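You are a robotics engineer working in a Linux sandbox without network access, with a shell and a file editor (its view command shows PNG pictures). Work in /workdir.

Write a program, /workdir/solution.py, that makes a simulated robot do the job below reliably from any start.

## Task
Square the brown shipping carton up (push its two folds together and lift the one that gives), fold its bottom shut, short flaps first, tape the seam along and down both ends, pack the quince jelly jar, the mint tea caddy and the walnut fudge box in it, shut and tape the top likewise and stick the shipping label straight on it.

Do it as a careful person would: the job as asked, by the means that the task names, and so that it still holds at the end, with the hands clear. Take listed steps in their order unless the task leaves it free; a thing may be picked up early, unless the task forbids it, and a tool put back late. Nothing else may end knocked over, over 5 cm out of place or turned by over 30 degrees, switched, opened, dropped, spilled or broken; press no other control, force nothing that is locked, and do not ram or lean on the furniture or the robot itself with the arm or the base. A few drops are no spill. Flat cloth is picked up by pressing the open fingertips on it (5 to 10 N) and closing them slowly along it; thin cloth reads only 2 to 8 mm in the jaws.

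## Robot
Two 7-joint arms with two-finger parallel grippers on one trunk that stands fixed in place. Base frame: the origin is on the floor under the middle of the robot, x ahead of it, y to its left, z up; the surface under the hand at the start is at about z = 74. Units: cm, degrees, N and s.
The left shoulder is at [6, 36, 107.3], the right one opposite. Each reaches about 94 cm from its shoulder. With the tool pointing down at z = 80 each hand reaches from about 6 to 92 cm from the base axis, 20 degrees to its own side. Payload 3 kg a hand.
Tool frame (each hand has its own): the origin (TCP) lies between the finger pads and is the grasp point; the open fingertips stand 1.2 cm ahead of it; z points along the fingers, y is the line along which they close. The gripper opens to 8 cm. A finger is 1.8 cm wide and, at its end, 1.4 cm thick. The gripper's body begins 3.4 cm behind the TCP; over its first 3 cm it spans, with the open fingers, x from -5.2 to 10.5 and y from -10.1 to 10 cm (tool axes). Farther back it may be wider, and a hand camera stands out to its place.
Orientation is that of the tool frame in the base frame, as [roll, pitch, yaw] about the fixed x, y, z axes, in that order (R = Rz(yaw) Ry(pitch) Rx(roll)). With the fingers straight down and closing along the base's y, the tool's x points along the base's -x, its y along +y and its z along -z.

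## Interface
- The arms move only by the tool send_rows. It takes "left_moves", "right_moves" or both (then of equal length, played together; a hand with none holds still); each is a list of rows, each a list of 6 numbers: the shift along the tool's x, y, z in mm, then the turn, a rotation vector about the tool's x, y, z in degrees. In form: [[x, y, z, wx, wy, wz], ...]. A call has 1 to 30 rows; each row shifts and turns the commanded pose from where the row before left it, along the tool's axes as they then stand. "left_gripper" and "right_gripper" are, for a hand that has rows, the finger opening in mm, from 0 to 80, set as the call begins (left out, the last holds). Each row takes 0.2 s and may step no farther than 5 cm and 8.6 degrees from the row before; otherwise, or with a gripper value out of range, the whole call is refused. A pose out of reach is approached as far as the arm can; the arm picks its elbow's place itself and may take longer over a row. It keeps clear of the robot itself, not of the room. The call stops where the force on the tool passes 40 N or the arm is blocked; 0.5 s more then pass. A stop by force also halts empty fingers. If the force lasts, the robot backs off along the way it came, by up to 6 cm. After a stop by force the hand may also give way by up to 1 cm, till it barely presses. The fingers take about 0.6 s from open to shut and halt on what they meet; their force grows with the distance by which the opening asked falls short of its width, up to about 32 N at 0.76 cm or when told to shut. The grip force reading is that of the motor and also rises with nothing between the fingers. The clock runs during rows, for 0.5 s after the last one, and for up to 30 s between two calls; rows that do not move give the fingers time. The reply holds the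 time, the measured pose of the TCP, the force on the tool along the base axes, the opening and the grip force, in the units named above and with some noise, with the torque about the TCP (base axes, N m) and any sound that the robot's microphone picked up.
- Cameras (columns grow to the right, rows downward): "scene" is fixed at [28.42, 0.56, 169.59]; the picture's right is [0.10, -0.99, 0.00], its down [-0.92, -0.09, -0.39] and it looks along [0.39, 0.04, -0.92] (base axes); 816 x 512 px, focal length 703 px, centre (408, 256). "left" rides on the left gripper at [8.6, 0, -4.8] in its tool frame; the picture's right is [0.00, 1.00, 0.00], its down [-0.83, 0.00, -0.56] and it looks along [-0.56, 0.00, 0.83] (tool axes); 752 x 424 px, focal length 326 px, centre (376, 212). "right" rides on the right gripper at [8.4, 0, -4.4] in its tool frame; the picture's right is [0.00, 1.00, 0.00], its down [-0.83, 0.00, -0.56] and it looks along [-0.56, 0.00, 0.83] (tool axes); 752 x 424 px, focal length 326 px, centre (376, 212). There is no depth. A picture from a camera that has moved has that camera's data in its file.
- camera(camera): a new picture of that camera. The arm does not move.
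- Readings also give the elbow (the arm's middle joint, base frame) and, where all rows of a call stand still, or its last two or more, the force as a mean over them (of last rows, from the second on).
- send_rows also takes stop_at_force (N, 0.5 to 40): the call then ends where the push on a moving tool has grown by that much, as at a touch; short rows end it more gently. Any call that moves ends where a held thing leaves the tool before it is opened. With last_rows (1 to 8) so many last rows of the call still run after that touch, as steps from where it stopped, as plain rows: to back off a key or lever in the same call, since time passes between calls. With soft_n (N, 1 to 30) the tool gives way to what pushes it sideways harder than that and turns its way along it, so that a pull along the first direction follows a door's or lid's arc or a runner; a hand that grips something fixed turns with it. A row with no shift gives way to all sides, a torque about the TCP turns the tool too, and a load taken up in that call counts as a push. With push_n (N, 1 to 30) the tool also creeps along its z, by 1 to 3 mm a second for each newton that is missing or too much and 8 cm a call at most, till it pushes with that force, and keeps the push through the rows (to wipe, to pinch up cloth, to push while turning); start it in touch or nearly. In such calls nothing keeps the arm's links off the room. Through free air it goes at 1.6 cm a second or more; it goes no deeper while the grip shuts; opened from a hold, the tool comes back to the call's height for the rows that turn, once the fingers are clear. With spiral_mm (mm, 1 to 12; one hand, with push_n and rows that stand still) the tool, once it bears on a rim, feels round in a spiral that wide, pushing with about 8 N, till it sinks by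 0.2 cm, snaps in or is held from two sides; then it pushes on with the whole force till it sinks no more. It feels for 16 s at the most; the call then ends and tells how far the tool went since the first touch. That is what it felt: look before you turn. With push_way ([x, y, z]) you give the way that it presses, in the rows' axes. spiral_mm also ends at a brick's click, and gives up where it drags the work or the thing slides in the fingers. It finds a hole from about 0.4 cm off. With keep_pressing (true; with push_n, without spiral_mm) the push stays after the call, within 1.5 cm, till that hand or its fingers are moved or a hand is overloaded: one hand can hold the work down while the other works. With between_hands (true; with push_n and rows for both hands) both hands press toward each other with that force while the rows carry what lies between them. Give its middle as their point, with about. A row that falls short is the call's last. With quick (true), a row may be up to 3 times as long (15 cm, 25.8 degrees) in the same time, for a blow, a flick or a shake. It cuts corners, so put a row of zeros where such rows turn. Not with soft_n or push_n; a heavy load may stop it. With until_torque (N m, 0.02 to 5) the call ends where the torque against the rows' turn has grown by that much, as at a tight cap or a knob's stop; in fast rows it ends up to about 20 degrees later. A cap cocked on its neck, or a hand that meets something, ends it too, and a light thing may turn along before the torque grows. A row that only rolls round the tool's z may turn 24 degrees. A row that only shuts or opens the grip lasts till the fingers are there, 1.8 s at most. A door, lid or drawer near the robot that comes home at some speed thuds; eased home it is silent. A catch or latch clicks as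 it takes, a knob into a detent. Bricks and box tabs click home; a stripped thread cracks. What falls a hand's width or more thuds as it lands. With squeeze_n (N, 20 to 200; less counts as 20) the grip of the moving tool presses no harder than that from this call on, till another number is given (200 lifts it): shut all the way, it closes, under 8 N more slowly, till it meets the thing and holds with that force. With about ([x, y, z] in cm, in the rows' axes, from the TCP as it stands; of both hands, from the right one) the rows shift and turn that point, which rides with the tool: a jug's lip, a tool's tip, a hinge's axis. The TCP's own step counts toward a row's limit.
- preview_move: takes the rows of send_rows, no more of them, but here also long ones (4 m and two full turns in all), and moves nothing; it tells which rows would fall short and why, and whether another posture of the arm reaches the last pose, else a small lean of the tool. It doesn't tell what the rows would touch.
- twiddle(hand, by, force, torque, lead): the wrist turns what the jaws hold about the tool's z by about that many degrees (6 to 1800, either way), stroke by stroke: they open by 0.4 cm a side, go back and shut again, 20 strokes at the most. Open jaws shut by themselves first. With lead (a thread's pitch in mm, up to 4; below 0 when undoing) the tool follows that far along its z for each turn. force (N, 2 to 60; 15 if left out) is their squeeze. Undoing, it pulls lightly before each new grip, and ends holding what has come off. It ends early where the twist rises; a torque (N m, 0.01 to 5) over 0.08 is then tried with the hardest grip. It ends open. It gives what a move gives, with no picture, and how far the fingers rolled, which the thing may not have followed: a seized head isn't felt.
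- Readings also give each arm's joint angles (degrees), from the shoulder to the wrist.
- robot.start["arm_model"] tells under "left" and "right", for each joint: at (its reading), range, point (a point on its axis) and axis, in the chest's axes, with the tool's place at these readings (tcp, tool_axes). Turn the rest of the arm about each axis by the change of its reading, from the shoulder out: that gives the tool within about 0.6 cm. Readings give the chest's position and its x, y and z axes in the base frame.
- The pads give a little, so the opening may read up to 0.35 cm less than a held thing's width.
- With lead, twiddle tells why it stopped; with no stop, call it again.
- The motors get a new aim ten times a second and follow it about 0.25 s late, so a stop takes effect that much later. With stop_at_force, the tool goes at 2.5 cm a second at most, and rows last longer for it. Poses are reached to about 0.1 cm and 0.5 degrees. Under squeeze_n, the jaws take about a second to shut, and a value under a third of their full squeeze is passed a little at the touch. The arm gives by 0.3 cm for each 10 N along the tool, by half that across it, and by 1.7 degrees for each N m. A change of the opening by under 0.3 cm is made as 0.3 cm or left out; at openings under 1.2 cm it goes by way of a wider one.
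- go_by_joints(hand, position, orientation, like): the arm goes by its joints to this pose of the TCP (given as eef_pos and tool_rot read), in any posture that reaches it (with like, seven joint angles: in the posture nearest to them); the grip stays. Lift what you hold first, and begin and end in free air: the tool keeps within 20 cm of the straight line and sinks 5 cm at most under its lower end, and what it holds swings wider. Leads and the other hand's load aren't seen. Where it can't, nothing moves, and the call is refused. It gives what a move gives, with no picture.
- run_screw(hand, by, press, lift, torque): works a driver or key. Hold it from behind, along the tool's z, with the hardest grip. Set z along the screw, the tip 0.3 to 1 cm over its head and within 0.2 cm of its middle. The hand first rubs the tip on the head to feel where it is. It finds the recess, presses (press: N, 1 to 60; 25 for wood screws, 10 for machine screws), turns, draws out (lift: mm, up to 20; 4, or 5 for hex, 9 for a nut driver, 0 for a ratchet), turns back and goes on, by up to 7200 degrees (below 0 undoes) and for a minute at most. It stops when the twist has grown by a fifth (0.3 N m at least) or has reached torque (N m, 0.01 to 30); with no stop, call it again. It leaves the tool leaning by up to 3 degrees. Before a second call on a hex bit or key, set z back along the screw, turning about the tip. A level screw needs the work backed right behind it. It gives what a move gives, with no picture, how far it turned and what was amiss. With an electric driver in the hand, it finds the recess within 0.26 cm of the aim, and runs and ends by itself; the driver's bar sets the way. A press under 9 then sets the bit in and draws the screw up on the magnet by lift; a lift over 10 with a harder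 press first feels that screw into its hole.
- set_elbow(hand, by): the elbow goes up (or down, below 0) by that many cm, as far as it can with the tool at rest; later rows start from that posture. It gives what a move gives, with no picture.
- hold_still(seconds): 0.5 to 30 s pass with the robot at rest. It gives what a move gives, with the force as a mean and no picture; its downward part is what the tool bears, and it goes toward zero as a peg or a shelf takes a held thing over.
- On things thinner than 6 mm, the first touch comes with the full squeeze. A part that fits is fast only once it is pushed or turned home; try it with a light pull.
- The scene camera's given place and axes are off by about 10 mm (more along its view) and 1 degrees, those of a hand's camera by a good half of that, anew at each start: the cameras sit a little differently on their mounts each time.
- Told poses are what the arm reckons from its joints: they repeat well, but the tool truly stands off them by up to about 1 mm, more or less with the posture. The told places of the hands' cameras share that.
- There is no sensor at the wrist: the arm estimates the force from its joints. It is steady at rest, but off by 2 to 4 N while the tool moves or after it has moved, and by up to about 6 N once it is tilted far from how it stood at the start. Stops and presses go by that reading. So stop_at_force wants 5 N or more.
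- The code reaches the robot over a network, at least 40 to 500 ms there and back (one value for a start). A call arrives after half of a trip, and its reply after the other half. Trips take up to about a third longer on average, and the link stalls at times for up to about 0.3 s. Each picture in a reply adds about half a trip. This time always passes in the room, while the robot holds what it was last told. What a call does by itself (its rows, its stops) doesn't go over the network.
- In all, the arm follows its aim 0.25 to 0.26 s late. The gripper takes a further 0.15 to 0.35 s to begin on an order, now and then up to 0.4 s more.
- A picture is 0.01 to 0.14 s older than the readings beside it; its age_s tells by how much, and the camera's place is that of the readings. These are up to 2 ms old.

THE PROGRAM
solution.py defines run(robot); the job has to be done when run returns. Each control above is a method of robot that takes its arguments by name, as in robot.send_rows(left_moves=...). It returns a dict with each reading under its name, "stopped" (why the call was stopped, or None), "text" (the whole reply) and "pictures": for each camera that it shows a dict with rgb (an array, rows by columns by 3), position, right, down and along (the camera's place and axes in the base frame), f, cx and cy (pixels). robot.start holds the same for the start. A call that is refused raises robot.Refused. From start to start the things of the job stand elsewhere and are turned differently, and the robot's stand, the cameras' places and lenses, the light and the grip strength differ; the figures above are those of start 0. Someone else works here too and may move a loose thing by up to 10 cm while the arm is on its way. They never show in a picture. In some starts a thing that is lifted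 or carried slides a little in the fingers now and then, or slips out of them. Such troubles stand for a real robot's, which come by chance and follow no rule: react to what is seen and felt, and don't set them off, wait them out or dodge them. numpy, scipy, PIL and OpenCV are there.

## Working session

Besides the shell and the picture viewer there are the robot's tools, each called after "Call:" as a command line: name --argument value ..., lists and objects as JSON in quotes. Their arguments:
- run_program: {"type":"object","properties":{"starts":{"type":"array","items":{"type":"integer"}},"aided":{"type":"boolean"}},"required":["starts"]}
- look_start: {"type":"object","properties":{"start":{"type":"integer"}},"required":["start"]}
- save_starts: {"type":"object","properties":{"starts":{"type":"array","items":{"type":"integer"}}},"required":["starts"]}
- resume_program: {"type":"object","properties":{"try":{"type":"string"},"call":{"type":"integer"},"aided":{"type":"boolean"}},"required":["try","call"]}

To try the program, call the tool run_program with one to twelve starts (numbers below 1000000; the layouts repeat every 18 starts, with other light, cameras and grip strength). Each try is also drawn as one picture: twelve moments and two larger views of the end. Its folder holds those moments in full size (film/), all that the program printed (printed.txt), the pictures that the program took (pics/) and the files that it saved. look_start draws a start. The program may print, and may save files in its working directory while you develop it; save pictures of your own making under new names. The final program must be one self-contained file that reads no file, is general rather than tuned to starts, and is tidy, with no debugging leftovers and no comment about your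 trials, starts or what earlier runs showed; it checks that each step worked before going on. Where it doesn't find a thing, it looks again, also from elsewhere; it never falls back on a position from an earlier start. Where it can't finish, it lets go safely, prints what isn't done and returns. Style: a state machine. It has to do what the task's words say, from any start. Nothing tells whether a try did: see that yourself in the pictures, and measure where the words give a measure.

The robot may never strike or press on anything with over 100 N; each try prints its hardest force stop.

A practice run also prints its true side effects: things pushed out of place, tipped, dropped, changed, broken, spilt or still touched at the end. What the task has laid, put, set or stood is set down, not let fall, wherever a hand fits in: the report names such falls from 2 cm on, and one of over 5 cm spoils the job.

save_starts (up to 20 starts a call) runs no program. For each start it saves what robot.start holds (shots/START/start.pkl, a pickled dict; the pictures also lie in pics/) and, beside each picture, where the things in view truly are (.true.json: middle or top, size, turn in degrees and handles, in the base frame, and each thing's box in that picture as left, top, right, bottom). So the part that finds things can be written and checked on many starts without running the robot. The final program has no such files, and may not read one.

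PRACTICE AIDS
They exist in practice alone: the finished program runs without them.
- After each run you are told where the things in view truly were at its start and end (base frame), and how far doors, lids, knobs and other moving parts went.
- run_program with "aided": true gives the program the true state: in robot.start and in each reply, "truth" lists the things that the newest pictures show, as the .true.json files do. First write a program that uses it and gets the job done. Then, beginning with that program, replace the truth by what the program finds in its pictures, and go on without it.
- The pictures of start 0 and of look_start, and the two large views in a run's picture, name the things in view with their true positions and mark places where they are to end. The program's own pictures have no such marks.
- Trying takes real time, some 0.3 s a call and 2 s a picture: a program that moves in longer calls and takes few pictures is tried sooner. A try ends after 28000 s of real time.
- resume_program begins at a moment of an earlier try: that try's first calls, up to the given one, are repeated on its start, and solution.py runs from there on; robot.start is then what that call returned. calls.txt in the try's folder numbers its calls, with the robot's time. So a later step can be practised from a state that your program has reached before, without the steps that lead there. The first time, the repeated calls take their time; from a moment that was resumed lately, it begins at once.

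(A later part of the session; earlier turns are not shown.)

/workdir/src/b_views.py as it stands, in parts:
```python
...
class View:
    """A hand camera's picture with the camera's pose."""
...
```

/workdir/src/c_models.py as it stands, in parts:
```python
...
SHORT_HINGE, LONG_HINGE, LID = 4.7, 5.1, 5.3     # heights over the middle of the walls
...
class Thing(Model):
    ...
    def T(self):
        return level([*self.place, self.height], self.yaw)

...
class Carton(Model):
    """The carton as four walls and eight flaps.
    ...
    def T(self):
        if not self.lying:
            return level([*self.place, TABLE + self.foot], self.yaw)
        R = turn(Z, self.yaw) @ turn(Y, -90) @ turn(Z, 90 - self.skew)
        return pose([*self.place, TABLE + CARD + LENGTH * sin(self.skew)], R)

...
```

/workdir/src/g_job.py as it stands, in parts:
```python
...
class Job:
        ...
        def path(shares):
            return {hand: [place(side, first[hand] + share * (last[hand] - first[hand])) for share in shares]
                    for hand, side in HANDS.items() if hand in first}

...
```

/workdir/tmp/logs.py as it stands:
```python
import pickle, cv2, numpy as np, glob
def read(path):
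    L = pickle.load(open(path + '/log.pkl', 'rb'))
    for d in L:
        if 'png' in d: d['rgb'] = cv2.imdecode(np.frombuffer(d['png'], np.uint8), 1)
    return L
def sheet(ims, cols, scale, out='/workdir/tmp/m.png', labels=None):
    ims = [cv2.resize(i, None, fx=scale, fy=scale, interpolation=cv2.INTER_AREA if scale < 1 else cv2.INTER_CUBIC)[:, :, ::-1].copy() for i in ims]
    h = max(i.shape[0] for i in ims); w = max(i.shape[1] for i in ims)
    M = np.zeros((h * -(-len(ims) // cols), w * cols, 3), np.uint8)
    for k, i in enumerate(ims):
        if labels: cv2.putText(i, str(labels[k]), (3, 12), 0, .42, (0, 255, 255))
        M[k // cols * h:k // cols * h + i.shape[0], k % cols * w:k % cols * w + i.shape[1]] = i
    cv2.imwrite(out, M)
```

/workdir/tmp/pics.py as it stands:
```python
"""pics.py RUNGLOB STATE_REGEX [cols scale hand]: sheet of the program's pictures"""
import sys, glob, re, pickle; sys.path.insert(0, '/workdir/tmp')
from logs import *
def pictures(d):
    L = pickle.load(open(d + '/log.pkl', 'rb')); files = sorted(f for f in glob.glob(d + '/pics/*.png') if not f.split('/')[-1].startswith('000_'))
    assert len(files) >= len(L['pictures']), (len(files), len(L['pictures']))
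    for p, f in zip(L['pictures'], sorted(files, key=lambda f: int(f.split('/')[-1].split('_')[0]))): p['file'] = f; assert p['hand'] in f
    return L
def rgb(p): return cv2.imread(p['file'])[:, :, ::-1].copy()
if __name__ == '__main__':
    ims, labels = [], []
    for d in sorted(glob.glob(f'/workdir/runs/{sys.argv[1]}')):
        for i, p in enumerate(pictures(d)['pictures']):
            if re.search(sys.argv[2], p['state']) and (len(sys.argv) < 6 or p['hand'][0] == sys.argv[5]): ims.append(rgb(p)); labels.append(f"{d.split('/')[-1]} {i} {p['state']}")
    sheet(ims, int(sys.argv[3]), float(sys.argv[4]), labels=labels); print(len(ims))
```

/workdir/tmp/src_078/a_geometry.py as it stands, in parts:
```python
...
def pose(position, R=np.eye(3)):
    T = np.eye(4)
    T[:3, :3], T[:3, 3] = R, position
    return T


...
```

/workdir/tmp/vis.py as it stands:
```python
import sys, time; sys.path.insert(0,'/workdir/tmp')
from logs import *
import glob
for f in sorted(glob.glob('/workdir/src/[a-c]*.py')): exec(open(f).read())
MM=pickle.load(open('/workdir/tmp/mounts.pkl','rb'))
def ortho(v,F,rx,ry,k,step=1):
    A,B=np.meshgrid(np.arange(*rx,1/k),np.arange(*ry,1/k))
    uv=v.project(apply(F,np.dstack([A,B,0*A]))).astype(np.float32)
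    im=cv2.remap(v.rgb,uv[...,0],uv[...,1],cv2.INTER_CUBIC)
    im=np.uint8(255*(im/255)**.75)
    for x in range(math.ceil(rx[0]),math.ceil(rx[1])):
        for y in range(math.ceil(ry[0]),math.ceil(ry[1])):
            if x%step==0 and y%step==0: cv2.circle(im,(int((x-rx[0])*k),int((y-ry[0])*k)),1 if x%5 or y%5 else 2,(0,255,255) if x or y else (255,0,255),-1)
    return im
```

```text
truly, at the start (base frame, cm): brown shipping carton middle [64.2, 11.5, 74.2], turned -90.0 degrees; quince jelly jar middle [54.5, 29.8, 78.7], turned -80.0 degrees; brown shipping carton inside top [59.7, 11.5, 81.8], turned -90.0 degrees; mint tea caddy middle [63.9, 31.3, 78.9], turned -80.0 degrees; walnut fudge box middle [73.2, 32.9, 77.2], turned -80.0 degrees; shipping label middle [73.3, -22.8, 82.7], turned -86.0 degrees; brown shipping carton back bottom flap middle [55.3, -3.5, 75.1], turned to 0.0 degrees (shut 90.0, open 0.0); brown shipping carton back wall middle [64.2, -3.5, 75.1], turned to 178.0 degrees (shut 90.0, open 0.0); label feeder middle [75.9, -22.6, 78.9], turned -86.0 degrees; brown shipping carton back top flap middle [73.1, -3.5, 75.1], turned to 0.0 degrees (shut 90.0, open 0.0); mailing board middle [66.9, -30.5, 74.6], turned -86.0 degrees; red tape gun middle [65.8, -35.7, 78.1], turned 4.0 degrees; brown shipping carton front bottom flap middle [55.3, 11.5, 74.2], turned to 0.0 degrees (shut 90.0, open 0.0); gift board middle [63.9, 31.3, 74.6], turned -80.0 degrees; brown shipping carton left bottom flap middle [55.7, 15.0, 74.8], turned to 0.0 degrees (shut 90.0, open 0.0); brown shipping carton left wall middle [64.2, 15.0, 74.8], turned to 2.0 degrees (shut 90.0, open 0.0)
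truly, at the end (base frame, cm): brown shipping carton middle [60.0, -3.2, 79.2], turned -179.0 degrees; shipping label middle [60.1, 0.8, 84.5], turned -89.0 degrees; red tape gun middle [65.2, -36.1, 78.1], turned 4.0 degrees; brown shipping carton back top flap middle [59.6, 8.4, 84.3], turned to 90.3 degrees (shut 90.0, open 0.0); gift board middle [63.9, 31.3, 74.6], turned -80.0 degrees; brown shipping carton back wall middle [59.6, 12.2, 79.2], turned to 91.3 degrees (shut 90.0, open 0.0); mailing board middle [67.0, -30.4, 74.6], turned -86.0 degrees; brown shipping carton right top flap middle [52.4, 4.5, 83.9], turned to 90.0 degrees (shut 90.0, open 0.0); label feeder middle [76.1, -22.6, 78.9], turned -86.0 degrees; brown shipping carton left top flap middle [67.2, 4.5, 83.8], turned to 91.4 degrees (shut 90.0, open 0.0); brown shipping carton front top flap middle [60.0, 0.7, 84.3], turned to 90.3 degrees (shut 90.0, open 0.0)
truly, parts that move: brown shipping carton back bottom flap turns from 90 (shut) to 0 (open) degrees: 0 at the start, -1.4 to 90.3 on the way, 90 at the end; brown shipping carton back wall turns from 90 (shut) to 0 (open) degrees: 178 at the start, 45 to 178 on the way, 91.3 at the end; brown shipping carton back top flap turns from 90 (shut) to 0 (open) degrees: 0 at the start, -120.3 to 90.3 on the way, 90.3 at the end; brown shipping carton front bottom flap turns from 90 (shut) to 0 (open) degrees: 0 at the start, -2.1 to 90.3 on the way, 90 at the end; brown shipping carton left bottom flap turns from 90 (shut) to 0 (open) degrees: 0 at the start, -0.2 to 149 on the way, 89.7 at the end; brown shipping carton left wall turns from 90 (shut) to 0 (open) degrees: 2 at the start, 2 to 135 on the way, 88.7 at the end; brown shipping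 carton right bottom flap turns from 90 (shut) to 0 (open) degrees: -0 at the start, -0 to 155.7 on the way, 89.7 at the end; brown shipping carton right wall turns from 90 (shut) to 0 (open) degrees: 2 at the start, 2 to 135 on the way, 88.7 at the end
label 0.2,-3.9 0.0
The carton is packed, taped and labelled.

start 1006: the program ran to its end; ended at 1052 s after 381 calls; force stops 0; side effects: none; picture: runs/086_start1006/film.png
truly, at the start (base frame, cm): brown shipping carton middle [74.2, 6.5, 74.2], turned -90.0 degrees; quince jelly jar middle [64.3, 33.1, 78.7], turned -107.0 degrees; brown shipping carton inside top [69.7, 6.5, 81.8], turned -90.0 degrees; mint tea caddy middle [73.4, 30.2, 78.9], turned -107.0 degrees; walnut fudge box middle [82.4, 27.3, 77.2], turned -107.0 degrees; shipping label middle [84.0, -28.6, 82.7], turned -91.0 degrees; brown shipping carton back bottom flap middle [65.3, -8.5, 75.1], turned to 0.0 degrees (shut 90.0, open 0.0); brown shipping carton back wall middle [74.2, -8.5, 75.1], turned to 178.0 degrees (shut 90.0, open 0.0); gift board middle [73.4, 30.2, 74.6], turned -107.0 degrees; mailing board middle [76.9, -35.7, 74.6], turned -91.0 degrees; brown shipping carton front bottom flap middle [65.3, 6.5, 74.2], turned to 0.0 degrees (shut 90.0, open 0.0); red tape gun middle [75.3, -40.9, 78.1], turned -1.0 degrees; brown shipping carton back top flap middle [83.1, -8.5, 75.1], turned to 0.0 degrees (shut 90.0, open 0.0); brown shipping carton left bottom flap middle [65.7, 10.0, 74.8], turned to 0.0 degrees (shut 90.0, open 0.0); label feeder middle [86.6, -28.7, 78.9], turned -91.0 degrees; brown shipping carton left wall middle [74.2, 10.0, 74.8], turned to 2.0 degrees (shut 90.0, open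 0.0)
truly, at the end (base frame, cm): brown shipping carton middle [66.6, -8.1, 79.2], turned 160.0 degrees; shipping label middle [67.9, -4.6, 84.5], turned -109.0 degrees; red tape gun middle [74.6, -41.2, 78.1], turned -2.0 degrees; brown shipping carton front top flap middle [67.9, -4.5, 84.3], turned to 90.3 degrees (shut 90.0, open 0.0); gift board middle [73.4, 30.2, 74.6], turned -107.0 degrees; brown shipping carton right top flap middle [62.1, 1.8, 83.9], turned to 90.0 degrees (shut 90.0, open 0.0)
truly, parts that move: brown shipping carton back bottom flap turns from 90 (shut) to 0 (open) degrees: 0 at the start, -1.3 to 90.3 on the way, 90 at the end; brown shipping carton back wall turns from 90 (shut) to 0 (open) degrees: 178 at the start, 45 to 178 on the way, 91.4 at the end; brown shipping carton front bottom flap turns from 90 (shut) to 0 (open) degrees: 0 at the start, -2 to 90.3 on the way, 90 at the end; brown shipping carton back top flap turns from 90 (shut) to 0 (open) degrees: 0 at the start, -121.2 to 90.3 on the way, 90.3 at the end; brown shipping carton left bottom flap turns from 90 (shut) to 0 (open) degrees: 0 at the start, -1.1 to 148.4 on the way, 89.7 at the end; brown shipping carton left wall turns from 90 (shut) to 0 (open) degrees: 2 at the start, 2 to 135 on the way, 88.6 at the end; brown shipping carton right bottom flap turns from 90 (shut) to 0 (open) degrees: -0 at the start, -0 to 155.9 on the way, 89.7 at the end; brown shipping carton right wall turns from 90 (shut) to 0 (open) degrees: 2 at the start, 2 to 135 on the way, 88.6 at the end
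label 0.2,-3.9 0.8
The carton is packed, taped and labelled.

start 1013: the program ran to its end; ended at 994 s after 390 calls; force stops 0; side effects: none; picture: runs/086_start1013/film.png
truly, at the start (base frame, cm): brown shipping carton middle [69.2, 1.5, 74.2], turned -90.0 degrees; quince jelly jar middle [61.9, 22.7, 78.7], turned -83.0 degrees; brown shipping carton inside top [64.7, 1.5, 81.8], turned -90.0 degrees; mint tea caddy middle [71.3, 23.9, 78.9], turned -83.0 degrees; walnut fudge box middle [80.7, 25.1, 77.2], turned -83.0 degrees; shipping label middle [76.6, -31.2, 82.7], turned -88.0 degrees; brown shipping carton back bottom flap middle [60.3, -13.5, 75.1], turned to 0.0 degrees (shut 90.0, open 0.0); brown shipping carton back wall middle [69.2, -13.5, 75.1], turned to 178.0 degrees (shut 90.0, open 0.0); label feeder middle [79.2, -31.1, 78.9], turned -88.0 degrees; laundry lamp switch middle [69.0, 56.6, 110.1], turned to 12.0 degrees (shut -12.0, open 12.0); brown shipping carton back top flap middle [78.1, -13.5, 75.1], turned to 0.0 degrees (shut 90.0, open 0.0); red tape gun middle [68.6, -43.8, 78.1], turned 2.0 degrees; mailing board middle [69.8, -38.6, 74.6], turned -88.0 degrees; brown shipping carton front bottom flap middle [60.3, 1.5, 74.2], turned to 0.0 degrees (shut 90.0, open 0.0); brown shipping carton left bottom flap middle [60.7, 5.0, 74.8], turned to 0.0 degrees (shut 90.0, open 0.0); brown shipping carton left wall middle [69.2, 5.0, 74.8], turned to 2.0 degrees (shut 90.0, open 0.0)
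truly, at the end (base frame, cm): brown shipping carton middle [63.5, -13.3, 79.2], turned 174.0 degrees; shipping label middle [63.9, -9.6, 84.5], turned -96.0 degrees; laundry lamp switch middle [69.0, 56.6, 110.1], turned to 12.0 degrees (shut -12.0, open 12.0); brown shipping carton front top flap middle [63.9, -9.5, 84.3], turned to 90.3 degrees (shut 90.0, open 0.0); red tape gun middle [68.3, -44.0, 78.1], turned 2.0 degrees; brown shipping carton right top flap middle [56.9, -4.7, 83.9], turned to 90.0 degrees (shut 90.0, open 0.0); mailing board middle [70.0, -38.6, 74.6], turned -88.0 degrees; label feeder middle [79.4, -31.1, 78.9], turned -88.0 degrees; gift board middle [71.3, 23.9, 74.6], turned -83.0 degrees; brown shipping carton left top flap middle [71.5, -6.5, 83.9], turned to 90.2 degrees (shut 90.0, open 0.0)
truly, parts that move: brown shipping carton back bottom flap turns from 90 (shut) to 0 (open) degrees: 0 at the start, -1.1 to 90.4 on the way, 90 at the end; brown shipping carton back wall turns from 90 (shut) to 0 (open) degrees: 178 at the start, 45 to 178 on the way, 91.5 at the end; laundry lamp switch turns from -12 (shut) to 12 (open) degrees: 12 at the start, 12 to 12 on the way, 12 at the end; brown shipping carton back top flap turns from 90 (shut) to 0 (open) degrees: 0 at the start, -119.4 to 90.3 on the way, 90.3 at the end; brown shipping carton front bottom flap turns from 90 (shut) to 0 (open) degrees: 0 at the start, -2.1 to 90.4 on the way, 90 at the end; brown shipping carton left bottom flap turns from 90 (shut) to 0 (open) degrees: 0 at the start, -1.2 to 150.9 on the way, 89.7 at the end; brown shipping carton left wall turns from 90 (shut) to 0 (open) degrees: 2 at the start, 2 to 135 on the way, 88.5 at the end; brown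 shipping carton right bottom flap turns from 90 (shut) to 0 (open) degrees: -0 at the start, -0 to 153.6 on the way, 89.8 at the end
sag None #307
label 0.1,-3.9 -0.4
The carton is packed, taped and labelled.

start 1023: the program ran to its end; ended at 1177 s after 382 calls; force stops 0; side effects: none; picture: runs/086_start1023/film.png
truly, at the start (base frame, cm): brown shipping carton middle [74.2, 1.5, 74.2], turned -90.0 degrees; quince jelly jar middle [61.5, 26.1, 78.7], turned -104.0 degrees; brown shipping carton inside top [69.7, 1.5, 81.8], turned -90.0 degrees; mint tea caddy middle [70.7, 23.8, 78.9], turned -104.0 degrees; walnut fudge box middle [79.9, 21.5, 77.2], turned -104.0 degrees; shipping label middle [83.8, -33.9, 82.7], turned -95.0 degrees; brown shipping carton back bottom flap middle [65.3, -13.5, 75.1], turned to 0.0 degrees (shut 90.0, open 0.0); brown shipping carton back wall middle [74.2, -13.5, 75.1], turned to 178.0 degrees (shut 90.0, open 0.0); mailing board middle [76.2, -40.4, 74.6], turned -95.0 degrees; red tape gun middle [74.2, -45.4, 78.1], turned -5.0 degrees; gift board middle [70.7, 23.8, 74.6], turned -104.0 degrees; label feeder middle [86.4, -34.2, 78.9], turned -95.0 degrees; brown shipping carton back top flap middle [83.1, -13.5, 75.1], turned to 0.0 degrees (shut 90.0, open 0.0); brown shipping carton front bottom flap middle [65.3, 1.5, 74.2], turned to 0.0 degrees (shut 90.0, open 0.0); brown shipping carton left bottom flap middle [65.7, 5.0, 74.8], turned to 0.0 degrees (shut 90.0, open 0.0); brown shipping carton left wall middle [74.2, 5.0, 74.8], turned to 2.0 degrees (shut 90.0, open 0.0)
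truly, at the end (base frame, cm): brown shipping carton middle [66.6, -12.8, 79.2], turned 161.0 degrees; shipping label middle [67.7, -9.0, 84.5], turned -110.0 degrees; brown shipping carton front top flap middle [67.9, -9.2, 84.3], turned to 90.3 degrees (shut 90.0, open 0.0); brown shipping carton right top flap middle [62.1, -3.0, 83.9], turned to 89.9 degrees (shut 90.0, open 0.0); red tape gun middle [73.5, -45.8, 78.1], turned -5.0 degrees; gift board middle [70.7, 23.8, 74.6], turned -104.0 degrees
truly, parts that move: brown shipping carton back bottom flap turns from 90 (shut) to 0 (open) degrees: 0 at the start, -0.9 to 90.3 on the way, 90 at the end; brown shipping carton back wall turns from 90 (shut) to 0 (open) degrees: 178 at the start, 45 to 178 on the way, 91.4 at the end; brown shipping carton back top flap turns from 90 (shut) to 0 (open) degrees: 0 at the start, -121.1 to 90.3 on the way, 90.3 at the end; brown shipping carton front bottom flap turns from 90 (shut) to 0 (open) degrees: 0 at the start, -1.9 to 90.3 on the way, 90 at the end; brown shipping carton left bottom flap turns from 90 (shut) to 0 (open) degrees: 0 at the start, -1.5 to 148.2 on the way, 89.7 at the end; brown shipping carton left wall turns from 90 (shut) to 0 (open) degrees: 2 at the start, 2 to 135 on the way, 88.6 at the end; brown shipping carton right bottom flap turns from 90 (shut) to 0 (open) degrees: -0 at the start, -0 to 156.7 on the way, 89.7 at the end; brown shipping carton right wall turns from 90 (shut) to 0 (open) degrees: 2 at the start, 2 to 135 on the way, 88.6 at the end
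label -0.2,-3.8 0.5
The carton is packed, taped and labelled.

start 1051: the program ran to its end; ended at 1191 s after 390 calls; force stops 0; side effects: none; picture: runs/086_start1051/film.png
truly, at the start (base frame, cm): brown shipping carton middle [64.2, -3.5, 74.2], turned -90.0 degrees; quince jelly jar middle [55.7, 24.4, 78.7], turned -115.0 degrees; brown shipping carton inside top [59.7, -3.5, 81.8], turned -90.0 degrees; mint tea caddy middle [64.3, 20.4, 78.9], turned -115.0 degrees; walnut fudge box middle [72.9, 16.4, 77.2], turned -115.0 degrees; shipping label middle [70.2, -37.4, 82.7], turned -84.0 degrees; gift board middle [64.3, 20.4, 74.6], turned -115.0 degrees; brown shipping carton back wall middle [64.2, -18.5, 75.1], turned to 178.0 degrees (shut 90.0, open 0.0); brown shipping carton back bottom flap middle [55.3, -18.5, 75.1], turned to 0.0 degrees (shut 90.0, open 0.0); brown shipping carton back top flap middle [73.1, -18.5, 75.1], turned to 0.0 degrees (shut 90.0, open 0.0); label feeder middle [72.8, -37.1, 78.9], turned -84.0 degrees; brown shipping carton front bottom flap middle [55.3, -3.5, 74.2], turned to 0.0 degrees (shut 90.0, open 0.0); brown shipping carton left wall middle [64.2, 0.0, 74.8], turned to 2.0 degrees (shut 90.0, open 0.0); brown shipping carton left bottom flap middle [55.7, 0.0, 74.8], turned to 0.0 degrees (shut 90.0, open 0.0); brown shipping carton front top flap middle [73.1, -3.5, 74.2], turned to 0.0 degrees (shut 90.0, open 0.0); mailing board middle [63.9, -45.2, 74.6], turned -84.0 degrees
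truly, at the end (base frame, cm): brown shipping carton middle [60.0, -18.4, 79.2], turned -180.0 degrees; shipping label middle [60.3, -14.2, 84.5], turned -90.0 degrees; brown shipping carton front top flap middle [60.0, -14.6, 84.3], turned to 90.3 degrees (shut 90.0, open 0.0); brown shipping carton right top flap middle [52.5, -10.6, 83.9], turned to 90.0 degrees (shut 90.0, open 0.0); brown shipping carton left top flap middle [67.2, -10.8, 83.9], turned to 90.0 degrees (shut 90.0, open 0.0); brown shipping carton back top flap middle [59.7, -6.8, 84.3], turned to 90.3 degrees (shut 90.0, open 0.0); label feeder middle [73.1, -37.1, 78.9], turned -85.0 degrees; red tape gun middle [62.4, -50.8, 78.1], turned 5.0 degrees; brown shipping carton right wall middle [48.7, -10.7, 79.2], turned to 88.5 degrees (shut 90.0, open 0.0); mailing board middle [64.2, -45.1, 74.6], turned -85.0 degrees; gift board middle [64.3, 20.4, 74.6], turned -115.0 degrees
truly, parts that move: brown shipping carton back wall turns from 90 (shut) to 0 (open) degrees: 178 at the start, 45 to 178 on the way, 91.5 at the end; brown shipping carton back bottom flap turns from 90 (shut) to 0 (open) degrees: 0 at the start, -1.4 to 90.4 on the way, 90 at the end; brown shipping carton back top flap turns from 90 (shut) to 0 (open) degrees: 0 at the start, -120.4 to 90.3 on the way, 90.3 at the end; brown shipping carton front bottom flap turns from 90 (shut) to 0 (open) degrees: 0 at the start, -2.1 to 90.3 on the way, 90 at the end; brown shipping carton left wall turns from 90 (shut) to 0 (open) degrees: 2 at the start, 2 to 135 on the way, 88.5 at the end; brown shipping carton left bottom flap turns from 90 (shut) to 0 (open) degrees: 0 at the start, -1.4 to 147.3 on the way, 89.7 at the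 end; brown shipping carton front top flap turns from 90 (shut) to 0 (open) degrees: 0 at the start, -121.9 to 90.3 on the way, 90.3 at the end; brown shipping carton right wall turns from 90 (shut) to 0 (open) degrees: 2 at the start, 2 to 135 on the way, 88.5 at the end
? carton tape #317 ST 59.8,-10.1 y-0.5 s93 86,43,83,40/90,90,90,90 sh0.91 t0  TRUE ST 59.9,-10.6 y-0.1 s92 89,40,88,41/90,90,90,90
label 0.3,-3.7 0.0
The carton is packed, taped and labelled.

start 1044: the program ran to its end; ended at 1001 s after 388 calls; force stops 0; side effects: none; picture: runs/086_start1044/film.png
truly, at the start (base frame, cm): brown shipping carton middle [64.2, 11.5, 74.2], turned -90.0 degrees; quince jelly jar middle [81.8, 33.3, 78.7], turned 83.0 degrees; brown shipping carton inside top [59.7, 11.5, 81.8], turned -90.0 degrees; mint tea caddy middle [72.4, 34.5, 78.9], turned 83.0 degrees; walnut fudge box middle [62.9, 35.7, 77.2], turned 83.0 degrees; shipping label middle [70.7, -21.8, 82.7], turned -86.0 degrees; label feeder middle [73.3, -21.6, 78.9], turned -86.0 degrees; brown shipping carton back bottom flap middle [55.3, -3.5, 75.1], turned to 0.0 degrees (shut 90.0, open 0.0); brown shipping carton back wall middle [64.2, -3.5, 75.1], turned to 178.0 degrees (shut 90.0, open 0.0); gift board middle [72.4, 34.5, 74.6], turned 83.0 degrees; red tape gun middle [63.2, -34.8, 78.1], turned 4.0 degrees; mailing board middle [64.3, -29.5, 74.6], turned -86.0 degrees; brown shipping carton back top flap middle [73.1, -3.5, 75.1], turned to 0.0 degrees (shut 90.0, open 0.0); brown shipping carton left bottom flap middle [55.7, 15.0, 74.8], turned to 0.0 degrees (shut 90.0, open 0.0); brown shipping carton left wall middle [64.2, 15.0, 74.8], turned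 to 2.0 degrees (shut 90.0, open 0.0); brown shipping carton front bottom flap middle [55.3, 11.5, 74.2], turned to 0.0 degrees (shut 90.0, open 0.0)
truly, at the end (base frame, cm): brown shipping carton middle [60.0, -3.5, 79.2], turned 179.0 degrees; shipping label middle [60.0, 0.2, 84.5], turned -91.0 degrees; red tape gun middle [62.6, -35.0, 78.1], turned 6.0 degrees; brown shipping carton back top flap middle [59.7, 8.1, 84.3], turned to 90.3 degrees (shut 90.0, open 0.0); mailing board middle [64.4, -29.4, 74.6], turned -86.0 degrees; brown shipping carton back wall middle [59.8, 11.9, 79.2], turned to 91.4 degrees (shut 90.0, open 0.0); brown shipping carton right top flap middle [52.5, 4.4, 83.9], turned to 90.0 degrees (shut 90.0, open 0.0); label feeder middle [73.5, -21.6, 78.9], turned -86.0 degrees; gift board middle [72.3, 34.5, 74.6], turned 83.0 degrees; brown shipping carton left top flap middle [67.2, 4.0, 83.9], turned to 90.1 degrees (shut 90.0, open 0.0)
truly, parts that move: brown shipping carton back bottom flap turns from 90 (shut) to 0 (open) degrees: 0 at the start, -1.4 to 90.4 on the way, 90 at the end; brown shipping carton back wall turns from 90 (shut) to 0 (open) degrees: 178 at the start, 45 to 178 on the way, 91.4 at the end; brown shipping carton back top flap turns from 90 (shut) to 0 (open) degrees: 0 at the start, -119.3 to 90.3 on the way, 90.3 at the end; brown shipping carton left bottom flap turns from 90 (shut) to 0 (open) degrees: 0 at the start, -0.9 to 156.1 on the way, 91.6 at the end; brown shipping carton left wall turns from 90 (shut) to 0 (open) degrees: 2 at the start, 2 to 135 on the way, 88.6 at the end; brown shipping carton front bottom flap turns from 90 (shut) to 0 (open) degrees: 0 at the start, -1.9 to 90.4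 on the way, 90 at the end; brown shipping carton right bottom flap turns from 90 (shut) to 0 (open) degrees: -0 at the start, -0 to 151.5 on the way, 89.8 at the end; brown shipping carton right wall turns from 90 (shut) to 0 (open) degrees: 2 at the start, 2 to 135 on the way, 88.6 at the end
label 0.2,-3.9 -0.8
The carton is packed, taped and labelled.
```

```bash
cd /workdir && ls runs | tail -14 | tr '\n' ' ' && echo && grep -n -B14 -A8 "SETBACK put_gift" runs/086_start1007/trace.txt | cut -c1-230; for s in 71 1010; do grep -A26 -m1 "== stick_label" runs/086_start$s/trace.txt | cut -c1-200; done
```

```text
080_start75 080_start76 086_start1006 086_start1007 086_start1010 086_start1013 086_start1023 086_start1042 086_start1044 086_start1045 086_start1048 086_start1051 086_start1057 086_start71 
222- #209 559s look:953  L 69.8,12.9,99.7 F-0,-1,-0 w8.02/0 q18,27,5,92,-16,62,-79 e28 
223-   > jar 70.0,13.1,73.3 y-19.8 sh0.86 col0.99  TRUE 69.9,12.8 y-20.0 t0
224-== pick_gift 0 after call 210
225- #211 564s look:953  L 71.2,37.2,92.0 F0,-3,0 w8.02/0 q9,28,-12,103,7,50,-17 e34 
226-   > caddy 71.1,37.1,74.0 y0.0 sh0.97 col0.99  TRUE 71.1,37.0 y-11.0 t0
227- #213 565s pick_gift:1401  L 71.1,37.0,86.6 F-1,-2,1 w6.80/0 q9,33,-10,104,8,44,-17 e34 
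228- #214 568s pick_gift:1402  L 71.2,37.0,82.0 F1,-2,2 w6.80/0 q8,38,-9,103,9,39,-18 e34 
229- #215 570s pick_gift:1404  L 71.1,37.0,82.0 F1,-2,3 w5.17/20 q8,38,-9,103,9,39,-18 e34 
230- #216 573s pick_gift:1407  L 71.1,37.0,100.3 F1,-4,-1 w5.17/20 q9,22,-11,100,5,59,-15 e35 
231-== put_gift 0 after call 216
232- #217 576s look:953  R 59.8,-6.3,109.0 F0,-2,-0 w8.02/0 q16,9,14,105,-0,63,-32 e-31 
233-   > carton ST 68.5,9.0 y-19.8 s93 -0,-69,1,-70/90,90,90,90 sh0.78 t0  TRUE ST 68.6,9.1 y-19.8 s93 0,-70,0,-73/90,90,90,90
234- #219 579s put_gift:1413  R 51.9,-34.0,112.9 F-0,-0,-0 w8.02/0 q1,-17,1,129,1,69,2 e-36 
235- #220 581s put_gift:1414  L 72.0,23.9,100.3 F1,-0,-0 w1.06/0 q16,25,-7,94,3,61,-6 e31 thud STOP stopped in row 7 (left hand): the held thing left the tool; the commanded pose is now the measured one
236:!! SETBACK put_gift stopped in row 7 (left hand): the held thing left the tool; the commanded pose is now the measured one
237-== recover 0 after call 220
238- #221 582s recover:1497  L 72.0,23.9,100.3 F0,-0,-0 w0.00/16 q16,25,-7,94,3,61,-6 e31 R 52.0,-34.1,112.9 F-1,-0,-0 w8.02/0 q1,-17,1,129,1,69,2 e-36 
239- #222 585s recover:1504  L 72.0,23.9,100.3 F0,-0,-0 w3.00/0 q16,25,-7,94,3,61,-6 e31 
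240- #223 587s recover:1507  L 72.1,23.9,110.0 F1,-1,-1 w3.00/0 q16,22,-7,85,2,74,-6 e32 
241- #224 588s recover:1504  R 52.0,-34.1,112.9 F-0,-0,-1 w8.02/0 q1,-17,1,129,1,69,2 e-36 
242- #225 590s recover:1507  R 52.0,-34.1,114.4 F-1,-2,-2 w8.02/0 q1,-18,1,127,1,71,2 e-36 
243- #226 592s recover:1508  L 52.2,33.9,113.0 F0,-1,-0 w8.02/0 q13,-17,-9,128,-3,69,5 e38 R 52.0,-34.0,113.0 F-0,-1,-2 w8.02/0 q1,-17,1,128,1,69,2 e-36 
244-== pick_gift 1 after call 226
== stick_label 0 after call 359
 #360 999s look:953  L 61.1,24.6,108.9 F1,1,0 w8.00/0 q21,1,-10,116,4,62,-52 e34 
   > carton ST 69.9,9.5 y-20.2 s92 90,90,90,90/90,90,90,90 sh0.94 t0  TRUE ST 69.6,9.3 y-19.9 s92 92,90,90,90/90,90,90,90
 #362 1004s stick_label:1458  R 65.3,7.2,97.3 F-3,1,-3 w0.03/40 q25,36,26,97,-92,64,31 e-23 
 #363 1009s stick_label:1459  R 64.8,7.4,90.0 F-4,3,-2 w0.03/40 q26,42,24,96,-95,63,37 e-21 STOP stopped in row 22 (right hand): the force on the tool passed its limit at 40 N (the readings are from a
!! SETBACK stick_label stopped in row 22 (right hand): the force on the tool passed its limit at 40 N (the readings are from after the stop); the commanded pose is now the measured one
== recover 0 after call 363
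 #364 1011s recover:1497  L 61.1,24.6,109.0 F1,2,-0 w8.00/0 q21,1,-10,116,4,62,-52 e34 R 64.8,7.4,90.0 F-4,3,-2 w0.03/40 q26,42,24,96,-95,63,37 e-21 
 #365 1013s recover:1504  L 61.1,24.6,109.0 F1,1,-0 w8.00/0 q21,1,-10,116,4,62,-52 e34 
 #366 1014s recover:1507  L 61.1,24.8,110.5 F4,0,-1 w8.00/0 q20,-0,-10,114,3,64,-51 e34 
 #367 1017s recover:1507  R 64.8,7.5,110.0 F-3,1,-3 w0.03/40 q23,25,28,95,-81,64,18 e-25 
 #368 1020s recover:1508  L 52.0,34.0,113.0 F2,2,-1 w8.00/0 q12,-18,-9,129,-3,69,5 e38 
== stick_label 1 after call 368
 #369 1023s look:953  L 61.2,24.9,109.0 F0,2,-1 w8.00/0 q20,0,-9,116,4,61,-52 e34 
   > carton ST 69.9,9.6 y-20.3 s92 90,90,90,90/90,90,90,90 sh0.93 t0  TRUE ST 69.7,9.3 y-19.9 s92 92,90,90,90/90,90,90,90
 #371 1026s stick_label:1458  R 65.4,7.5,97.2 F-5,2,-1 w0.03/40 q26,36,25,96,-92,64,31 e-22 
 #372 1032s stick_label:1459  R 64.2,7.8,87.3 F-2,2,0 w0.03/40 q23,44,26,94,-86,57,30 e-22 
 #373 1035s stick_label:1461  R 64.2,7.8,87.4 F-2,2,-3 w1.22/0 q23,44,26,94,-86,57,30 e-22 
 #374 1041s stick_label:1463  R 58.4,10.0,90.3 F-3,2,-2 w1.22/0 q24,38,30,100,-83,61,32 e-22 
 #375 1042s stick_label:1464  R 58.4,10.0,103.4 F-3,3,-2 w1.22/0 q21,26,34,100,-72,64,20 e-24 
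 #376 1045s stick_label:1465 JUMP R 52.0,-34.0,113.0 F0,2,1 w1.22/0 q1,-18,2,129,0,68,2 e-36 
== smooth_label 0 after call 376
 #377 1048s look:953  L 61.3,25.0,109.0 F2,1,-0 w8.00/0 q19,1,-9,116,4,61,-52 e34 R 61.4,-5.8,109.0 F1,1,1 w8.00/0 q16,12,14,101,-0,64,-31 e-30 
   > carton ST 69.9,9.4 y-20.3 s91 90,90,90,90/90,90,90,90 sh0.91 t1  TRUE ST 69.6,9.3 y-20.1 s92 92,90,90,90/90,90,90,90
   > label 68.8,6.1,75.9 y-21.2 sh0.83 col0.97  TRUE 68.7,6.3 y-21.0 t0
 #380 1052s smooth_label:1474  L 52.0,34.0,113.1 F2,2,-1 w8.00/0 q12,-17,-8,128,-2,69,4 e38 
 #381 1055s smooth_label:1476  R 73.2,4.4,91.7 F-2,2,2 w2.95/0 q32,56,-1,54,1,70,52 e-20 
== stick_label 0 after call 358
 #359 1024s look:953  L 55.7,9.8,108.9 F-0,1,-0 w8.01/0 q16,0,11,117,2,60,-35 e32 
   > carton ST 64.5,-5.6 y-6.5 s91 90,90,90,90/90,90,90,90 sh0.91 t0  TRUE ST 64.4,-5.6 y-6.5 s92 90,90,90,90/90,90,90,90
 #361 1030s stick_label:1458  R 60.6,-8.9,97.2 F2,-1,4 w0.03/34 q10,12,21,129,-114,39,46 e-31 
 #362 1035s stick_label:1459  R 60.2,-8.8,90.0 F3,-0,3 w0.03/34 q11,20,21,128,-122,44,54 e-30 STOP stopped in row 21 (right hand): the force on the tool passed its limit at 40 N (the readings are from
!! SETBACK stick_label stopped in row 21 (right hand): the force on the tool passed its limit at 40 N (the readings are from after the stop); the commanded pose is now the measured one
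== recover 0 after call 362
 #363 1037s recover:1497  L 55.7,9.8,108.9 F-0,0,-1 w8.01/0 q16,0,11,117,2,60,-35 e32 R 60.2,-8.8,90.0 F2,-0,3 w0.03/34 q11,20,21,128,-122,44,54 e-30 
 #364 1039s recover:1504  L 55.7,9.8,108.9 F-0,0,-1 w8.01/0 q16,0,11,117,2,60,-35 e32 
 #365 1040s recover:1507  L 55.7,9.9,110.4 F0,-0,-2 w8.01/0 q16,-1,11,115,3,62,-35 e32 
 #366 1044s recover:1507  R 60.2,-8.9,110.1 F3,0,3 w0.03/34 q9,-3,20,129,-92,30,23 e-32 
 #367 1046s recover:1508  L 52.0,34.0,113.0 F1,-3,-0 w8.01/0 q1,-17,1,129,0,69,2 e36 
== stick_label 1 after call 367
 #368 1049s look:953  L 55.8,9.7,109.0 F0,-1,-0 w8.01/0 q16,0,11,116,2,60,-34 e32 
   > carton ST 64.5,-5.6 y-6.6 s92 90,90,90,90/90,90,90,90 sh0.95 t0  TRUE ST 64.5,-5.6 y-6.5 s92 90,90,90,90/90,90,90,90
 #370 1053s stick_label:1458  R 60.6,-8.9,97.2 F1,-0,3 w0.03/34 q10,12,21,129,-114,39,46 e-31 
 #371 1059s stick_label:1459  R 59.4,-8.7,87.5 F5,0,2 w0.03/35 q9,23,20,126,-110,33,43 e-30 
 #372 1062s stick_label:1461  R 59.4,-8.7,87.5 F2,0,2 w1.23/0 q9,23,20,126,-110,33,43 e-30 
 #373 1068s stick_label:1463  R 53.2,-8.1,90.5 F1,-1,1 w1.23/0 q11,12,23,136,-105,33,43 e-30 
 #374 1070s stick_label:1464  R 53.2,-8.1,103.6 F1,1,3 w1.23/0 q10,-6,22,139,-77,27,15 e-32 
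 #375 1072s stick_label:1465 JUMP R 52.0,-34.0,113.0 F-0,-1,1 w1.23/0 q3,-18,-0,129,0,68,2 e-36 
== smooth_label 0 after call 375
 #376 1075s look:953  L 55.8,9.8,109.0 F1,-2,-0 w8.01/0 q16,0,11,116,2,60,-34 e32 R 55.8,-20.9,108.9 F0,-2,0 w7.98/0 q14,-7,2,124,3,60,-46 e-35 
   > carton ST 64.3,-5.5 y-7.0 s92 90,90,90,90/90,90,90,90 sh0.94 t1  TRUE ST 64.3,-5.7 y-6.9 s92 90,90,90,90/90,90,90,90
   > label 64.0,-9.3,75.9 y-6.4 sh0.97 col0.99  TRUE 64.1,-9.3 y-7.0 t0
 #379 1080s smooth_label:1474  L 52.0,34.1,112.9 F-0,-3,-1 w8.01/0 q1,-17,1,129,1,69,2 e36 
 #380 1083s smooth_label:1476  R 68.8,-10.0,91.9 F0,-1,-1 w3.03/0 q23,32,-1,96,0,52,29 e-27 
```

View /workdir/runs/086_start1007/film.png

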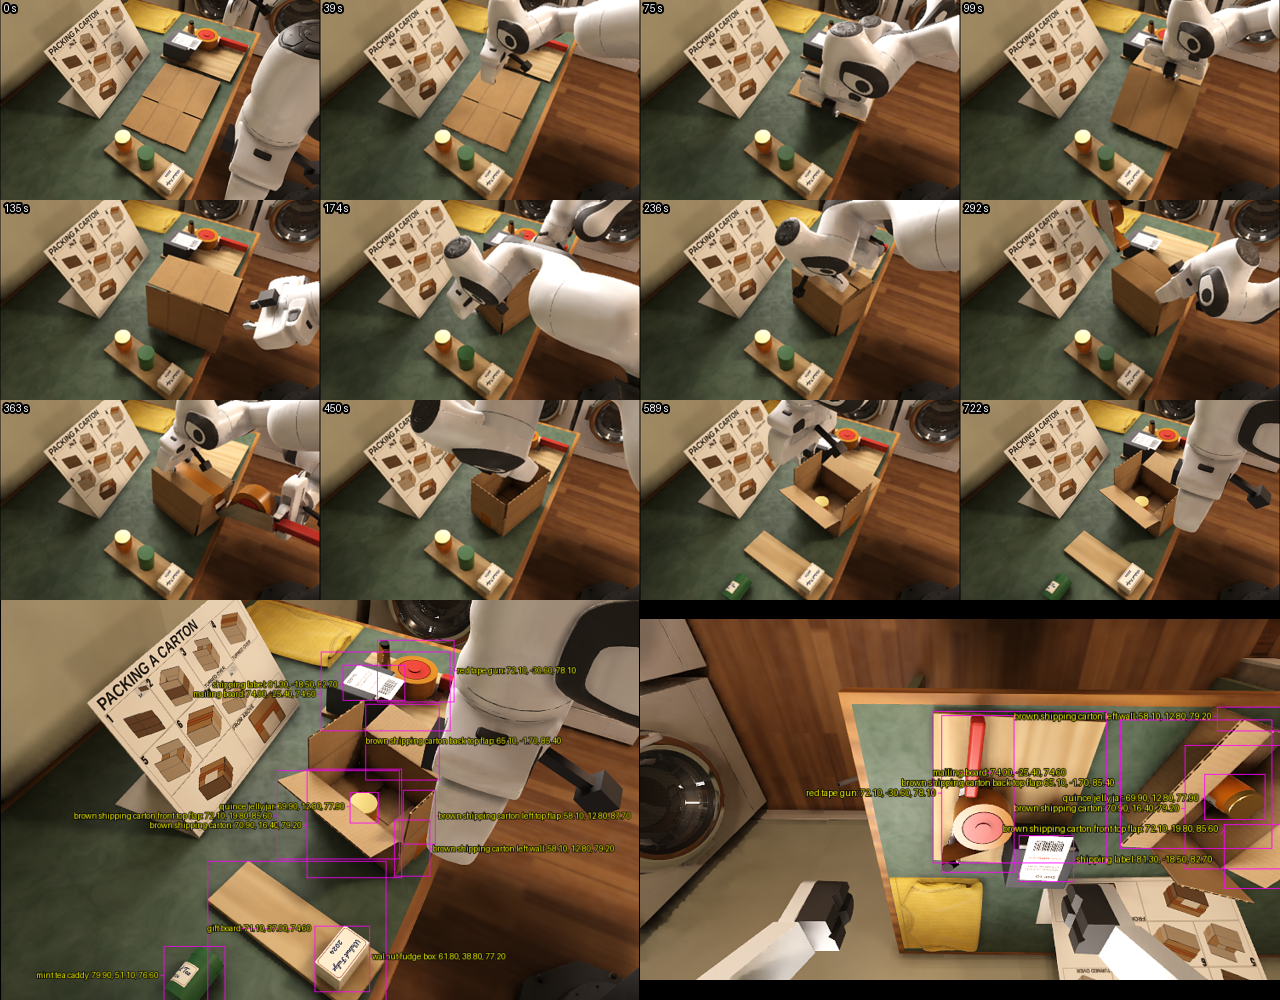

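```bash
cd /workdir && export OMP_NUM_THREADS=1 && cat > tmp/lab.py <<'E'
import sys; sys.path.insert(0,'/workdir/tmp')
from vis import *
from pics import pictures, rgb
ims=[];labels=[]
for d in sorted(sum((glob.glob(f'/workdir/runs/{a}') for a in sys.argv[1:]),[])):
    L=pictures(d)
    f=[f for f in L['finds'] if f['kind']=='carton' and f['state']=='check_label']
    if not f: continue
    f=f[0]; c=Carton([0,0],0,False); vars(c).update(f['out'])
    p=L['pictures'][f['views'][1]]; v=View(p['hand'],dict(p,rgb=rgb(p)),L['mounts'][p['hand']])
    ims.append(ortho(v,c.T@pose([0,0,LID],np.diag([1.,-1,-1])),(-12.5,12.5),(-9,9),16,step=100)); labels.append(d[-9:])
sheet(ims,4,1,labels=labels)
E
python3 tmp/lab.py '086*'; grep -h "stick_label:14[56][19] \|stick_label:1459" runs/08[06]*/trace.txt | cut -c1-110 | head -30
```

```text
 #366 995s stick_label:1459  R 52.6,-8.5,103.4 F-3,0,-2 w1.22/0 q-19,-10,49,141,-74,21,14 e-30 
 #371 1138s stick_label:1459  R 48.9,-9.8,103.4 F3,-1,-2 w1.23/0 q1,-15,28,148,-80,16,14 e-32 
 #377 1000s stick_label:1459  R 53.2,-8.0,103.5 F-1,-2,-0 w1.22/0 q-6,-7,38,139,-74,26,14 e-31 
 #391 1024s stick_label:1459  R 52.7,-13.5,103.3 F-2,1,-2 w1.22/0 q-3,-12,27,145,-80,18,14 e-32 
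 #382 989s stick_label:1459  R 58.0,-5.5,103.5 F-3,-1,-1 w1.24/0 q18,5,19,125,-70,44,18 e-30 
 #361 953s stick_label:1459  R 58.0,-0.7,103.5 F1,-0,-3 w1.22/0 q26,10,16,119,-68,48,18 e-28 
 #369 1009s stick_label:1459  R 48.9,0.3,103.4 F-2,2,-2 w1.24/0 q10,-4,32,136,-76,29,16 e-31 
 #384 1090s stick_label:1459  R 53.7,-8.1,103.3 F1,1,0 w1.23/0 q10,-5,22,138,-77,27,15 e-32 
 #377 994s stick_label:1459  R 52.8,-8.5,103.5 F-2,-1,-1 w1.23/0 q11,-7,21,140,-77,26,14 e-32 
 #372 975s stick_label:1459  R 48.8,-4.6,103.5 F0,1,-2 w1.22/0 q32,-8,6,142,-79,27,16 e-33 
 #396 1145s stick_label:1459  R 48.9,0.8,103.4 F2,-0,-2 w1.24/0 q8,-3,35,135,-75,30,16 e-31 
 #362 999s stick_label:1459  R 63.4,-3.1,87.4 F0,1,2 w0.04/24 q26,31,10,112,-88,41,35 e-25 
 #363 1002s stick_label:1461  R 63.4,-3.0,87.4 F-1,1,2 w1.22/0 q26,31,10,112,-88,41,36 e-25 
 #362 1035s stick_label:1459  R 60.2,-8.8,90.0 F3,-0,3 w0.03/34 q11,20,21,128,-122,44,54 e-30 STOP stopped in 
 #371 1059s stick_label:1459  R 59.4,-8.7,87.5 F5,0,2 w0.03/35 q9,23,20,126,-110,33,43 e-30 
 #372 1062s stick_label:1461  R 59.4,-8.7,87.5 F2,0,2 w1.23/0 q9,23,20,126,-110,33,43 e-30 
 #371 945s stick_label:1459  R 59.1,-8.9,87.5 F2,0,1 w0.03/23 q4,23,25,127,-112,34,42 e-31 
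 #372 947s stick_label:1461  R 59.1,-8.9,87.5 F1,1,1 w1.23/0 q4,23,25,127,-112,34,42 e-31 
 #363 1118s stick_label:1459  R 63.2,-7.5,87.6 F-0,2,-1 w0.01/40 q18,28,13,117,-93,39,38 e-27 
 #364 1121s stick_label:1461  R 63.2,-7.5,87.6 F-1,1,-1 w1.22/0 q18,28,13,117,-93,40,38 e-27 
 #362 1046s stick_label:1459  R 63.8,-2.5,87.6 F2,-3,0 w0.04/35 q25,32,12,110,-86,43,34 e-25 
 #363 1048s stick_label:1461  R 63.8,-2.4,87.6 F1,-3,-0 w1.22/0 q25,32,12,110,-86,43,34 e-25 
 #369 953s stick_label:1459  R 55.1,0.4,87.6 F-0,-1,-4 w0.03/35 q11,26,29,124,-108,38,40 e-28 
 #370 955s stick_label:1461  R 55.2,0.4,87.6 F-1,-1,-3 w1.22/0 q11,26,29,124,-107,38,40 e-28 
 #373 954s stick_label:1459  R 59.5,-8.6,87.4 F-3,1,1 w0.03/27 q10,23,20,126,-110,33,42 e-30 
 #374 956s stick_label:1461  R 59.5,-8.6,87.4 F-4,1,1 w1.22/0 q10,23,20,126,-110,33,42 e-30 
 #367 1083s stick_label:1459  R 55.3,0.7,87.4 F3,-1,2 w0.03/36 q10,27,30,124,-109,38,40 e-28 
 #368 1086s stick_label:1461  R 55.1,0.7,87.3 F2,-0,1 w1.23/0 q10,27,30,124,-109,38,40 e-28 
 #371 1130s stick_label:1459  R 55.4,-14.1,87.5 F1,0,-3 w0.04/37 q-58,73,80,144,-139,73,12 e-58 
 #372 1133s stick_label:1461  R 55.4,-14.1,87.5 F-0,1,-3 w1.22/0 q-58,73,80,144,-139,73,12 e-58 
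```

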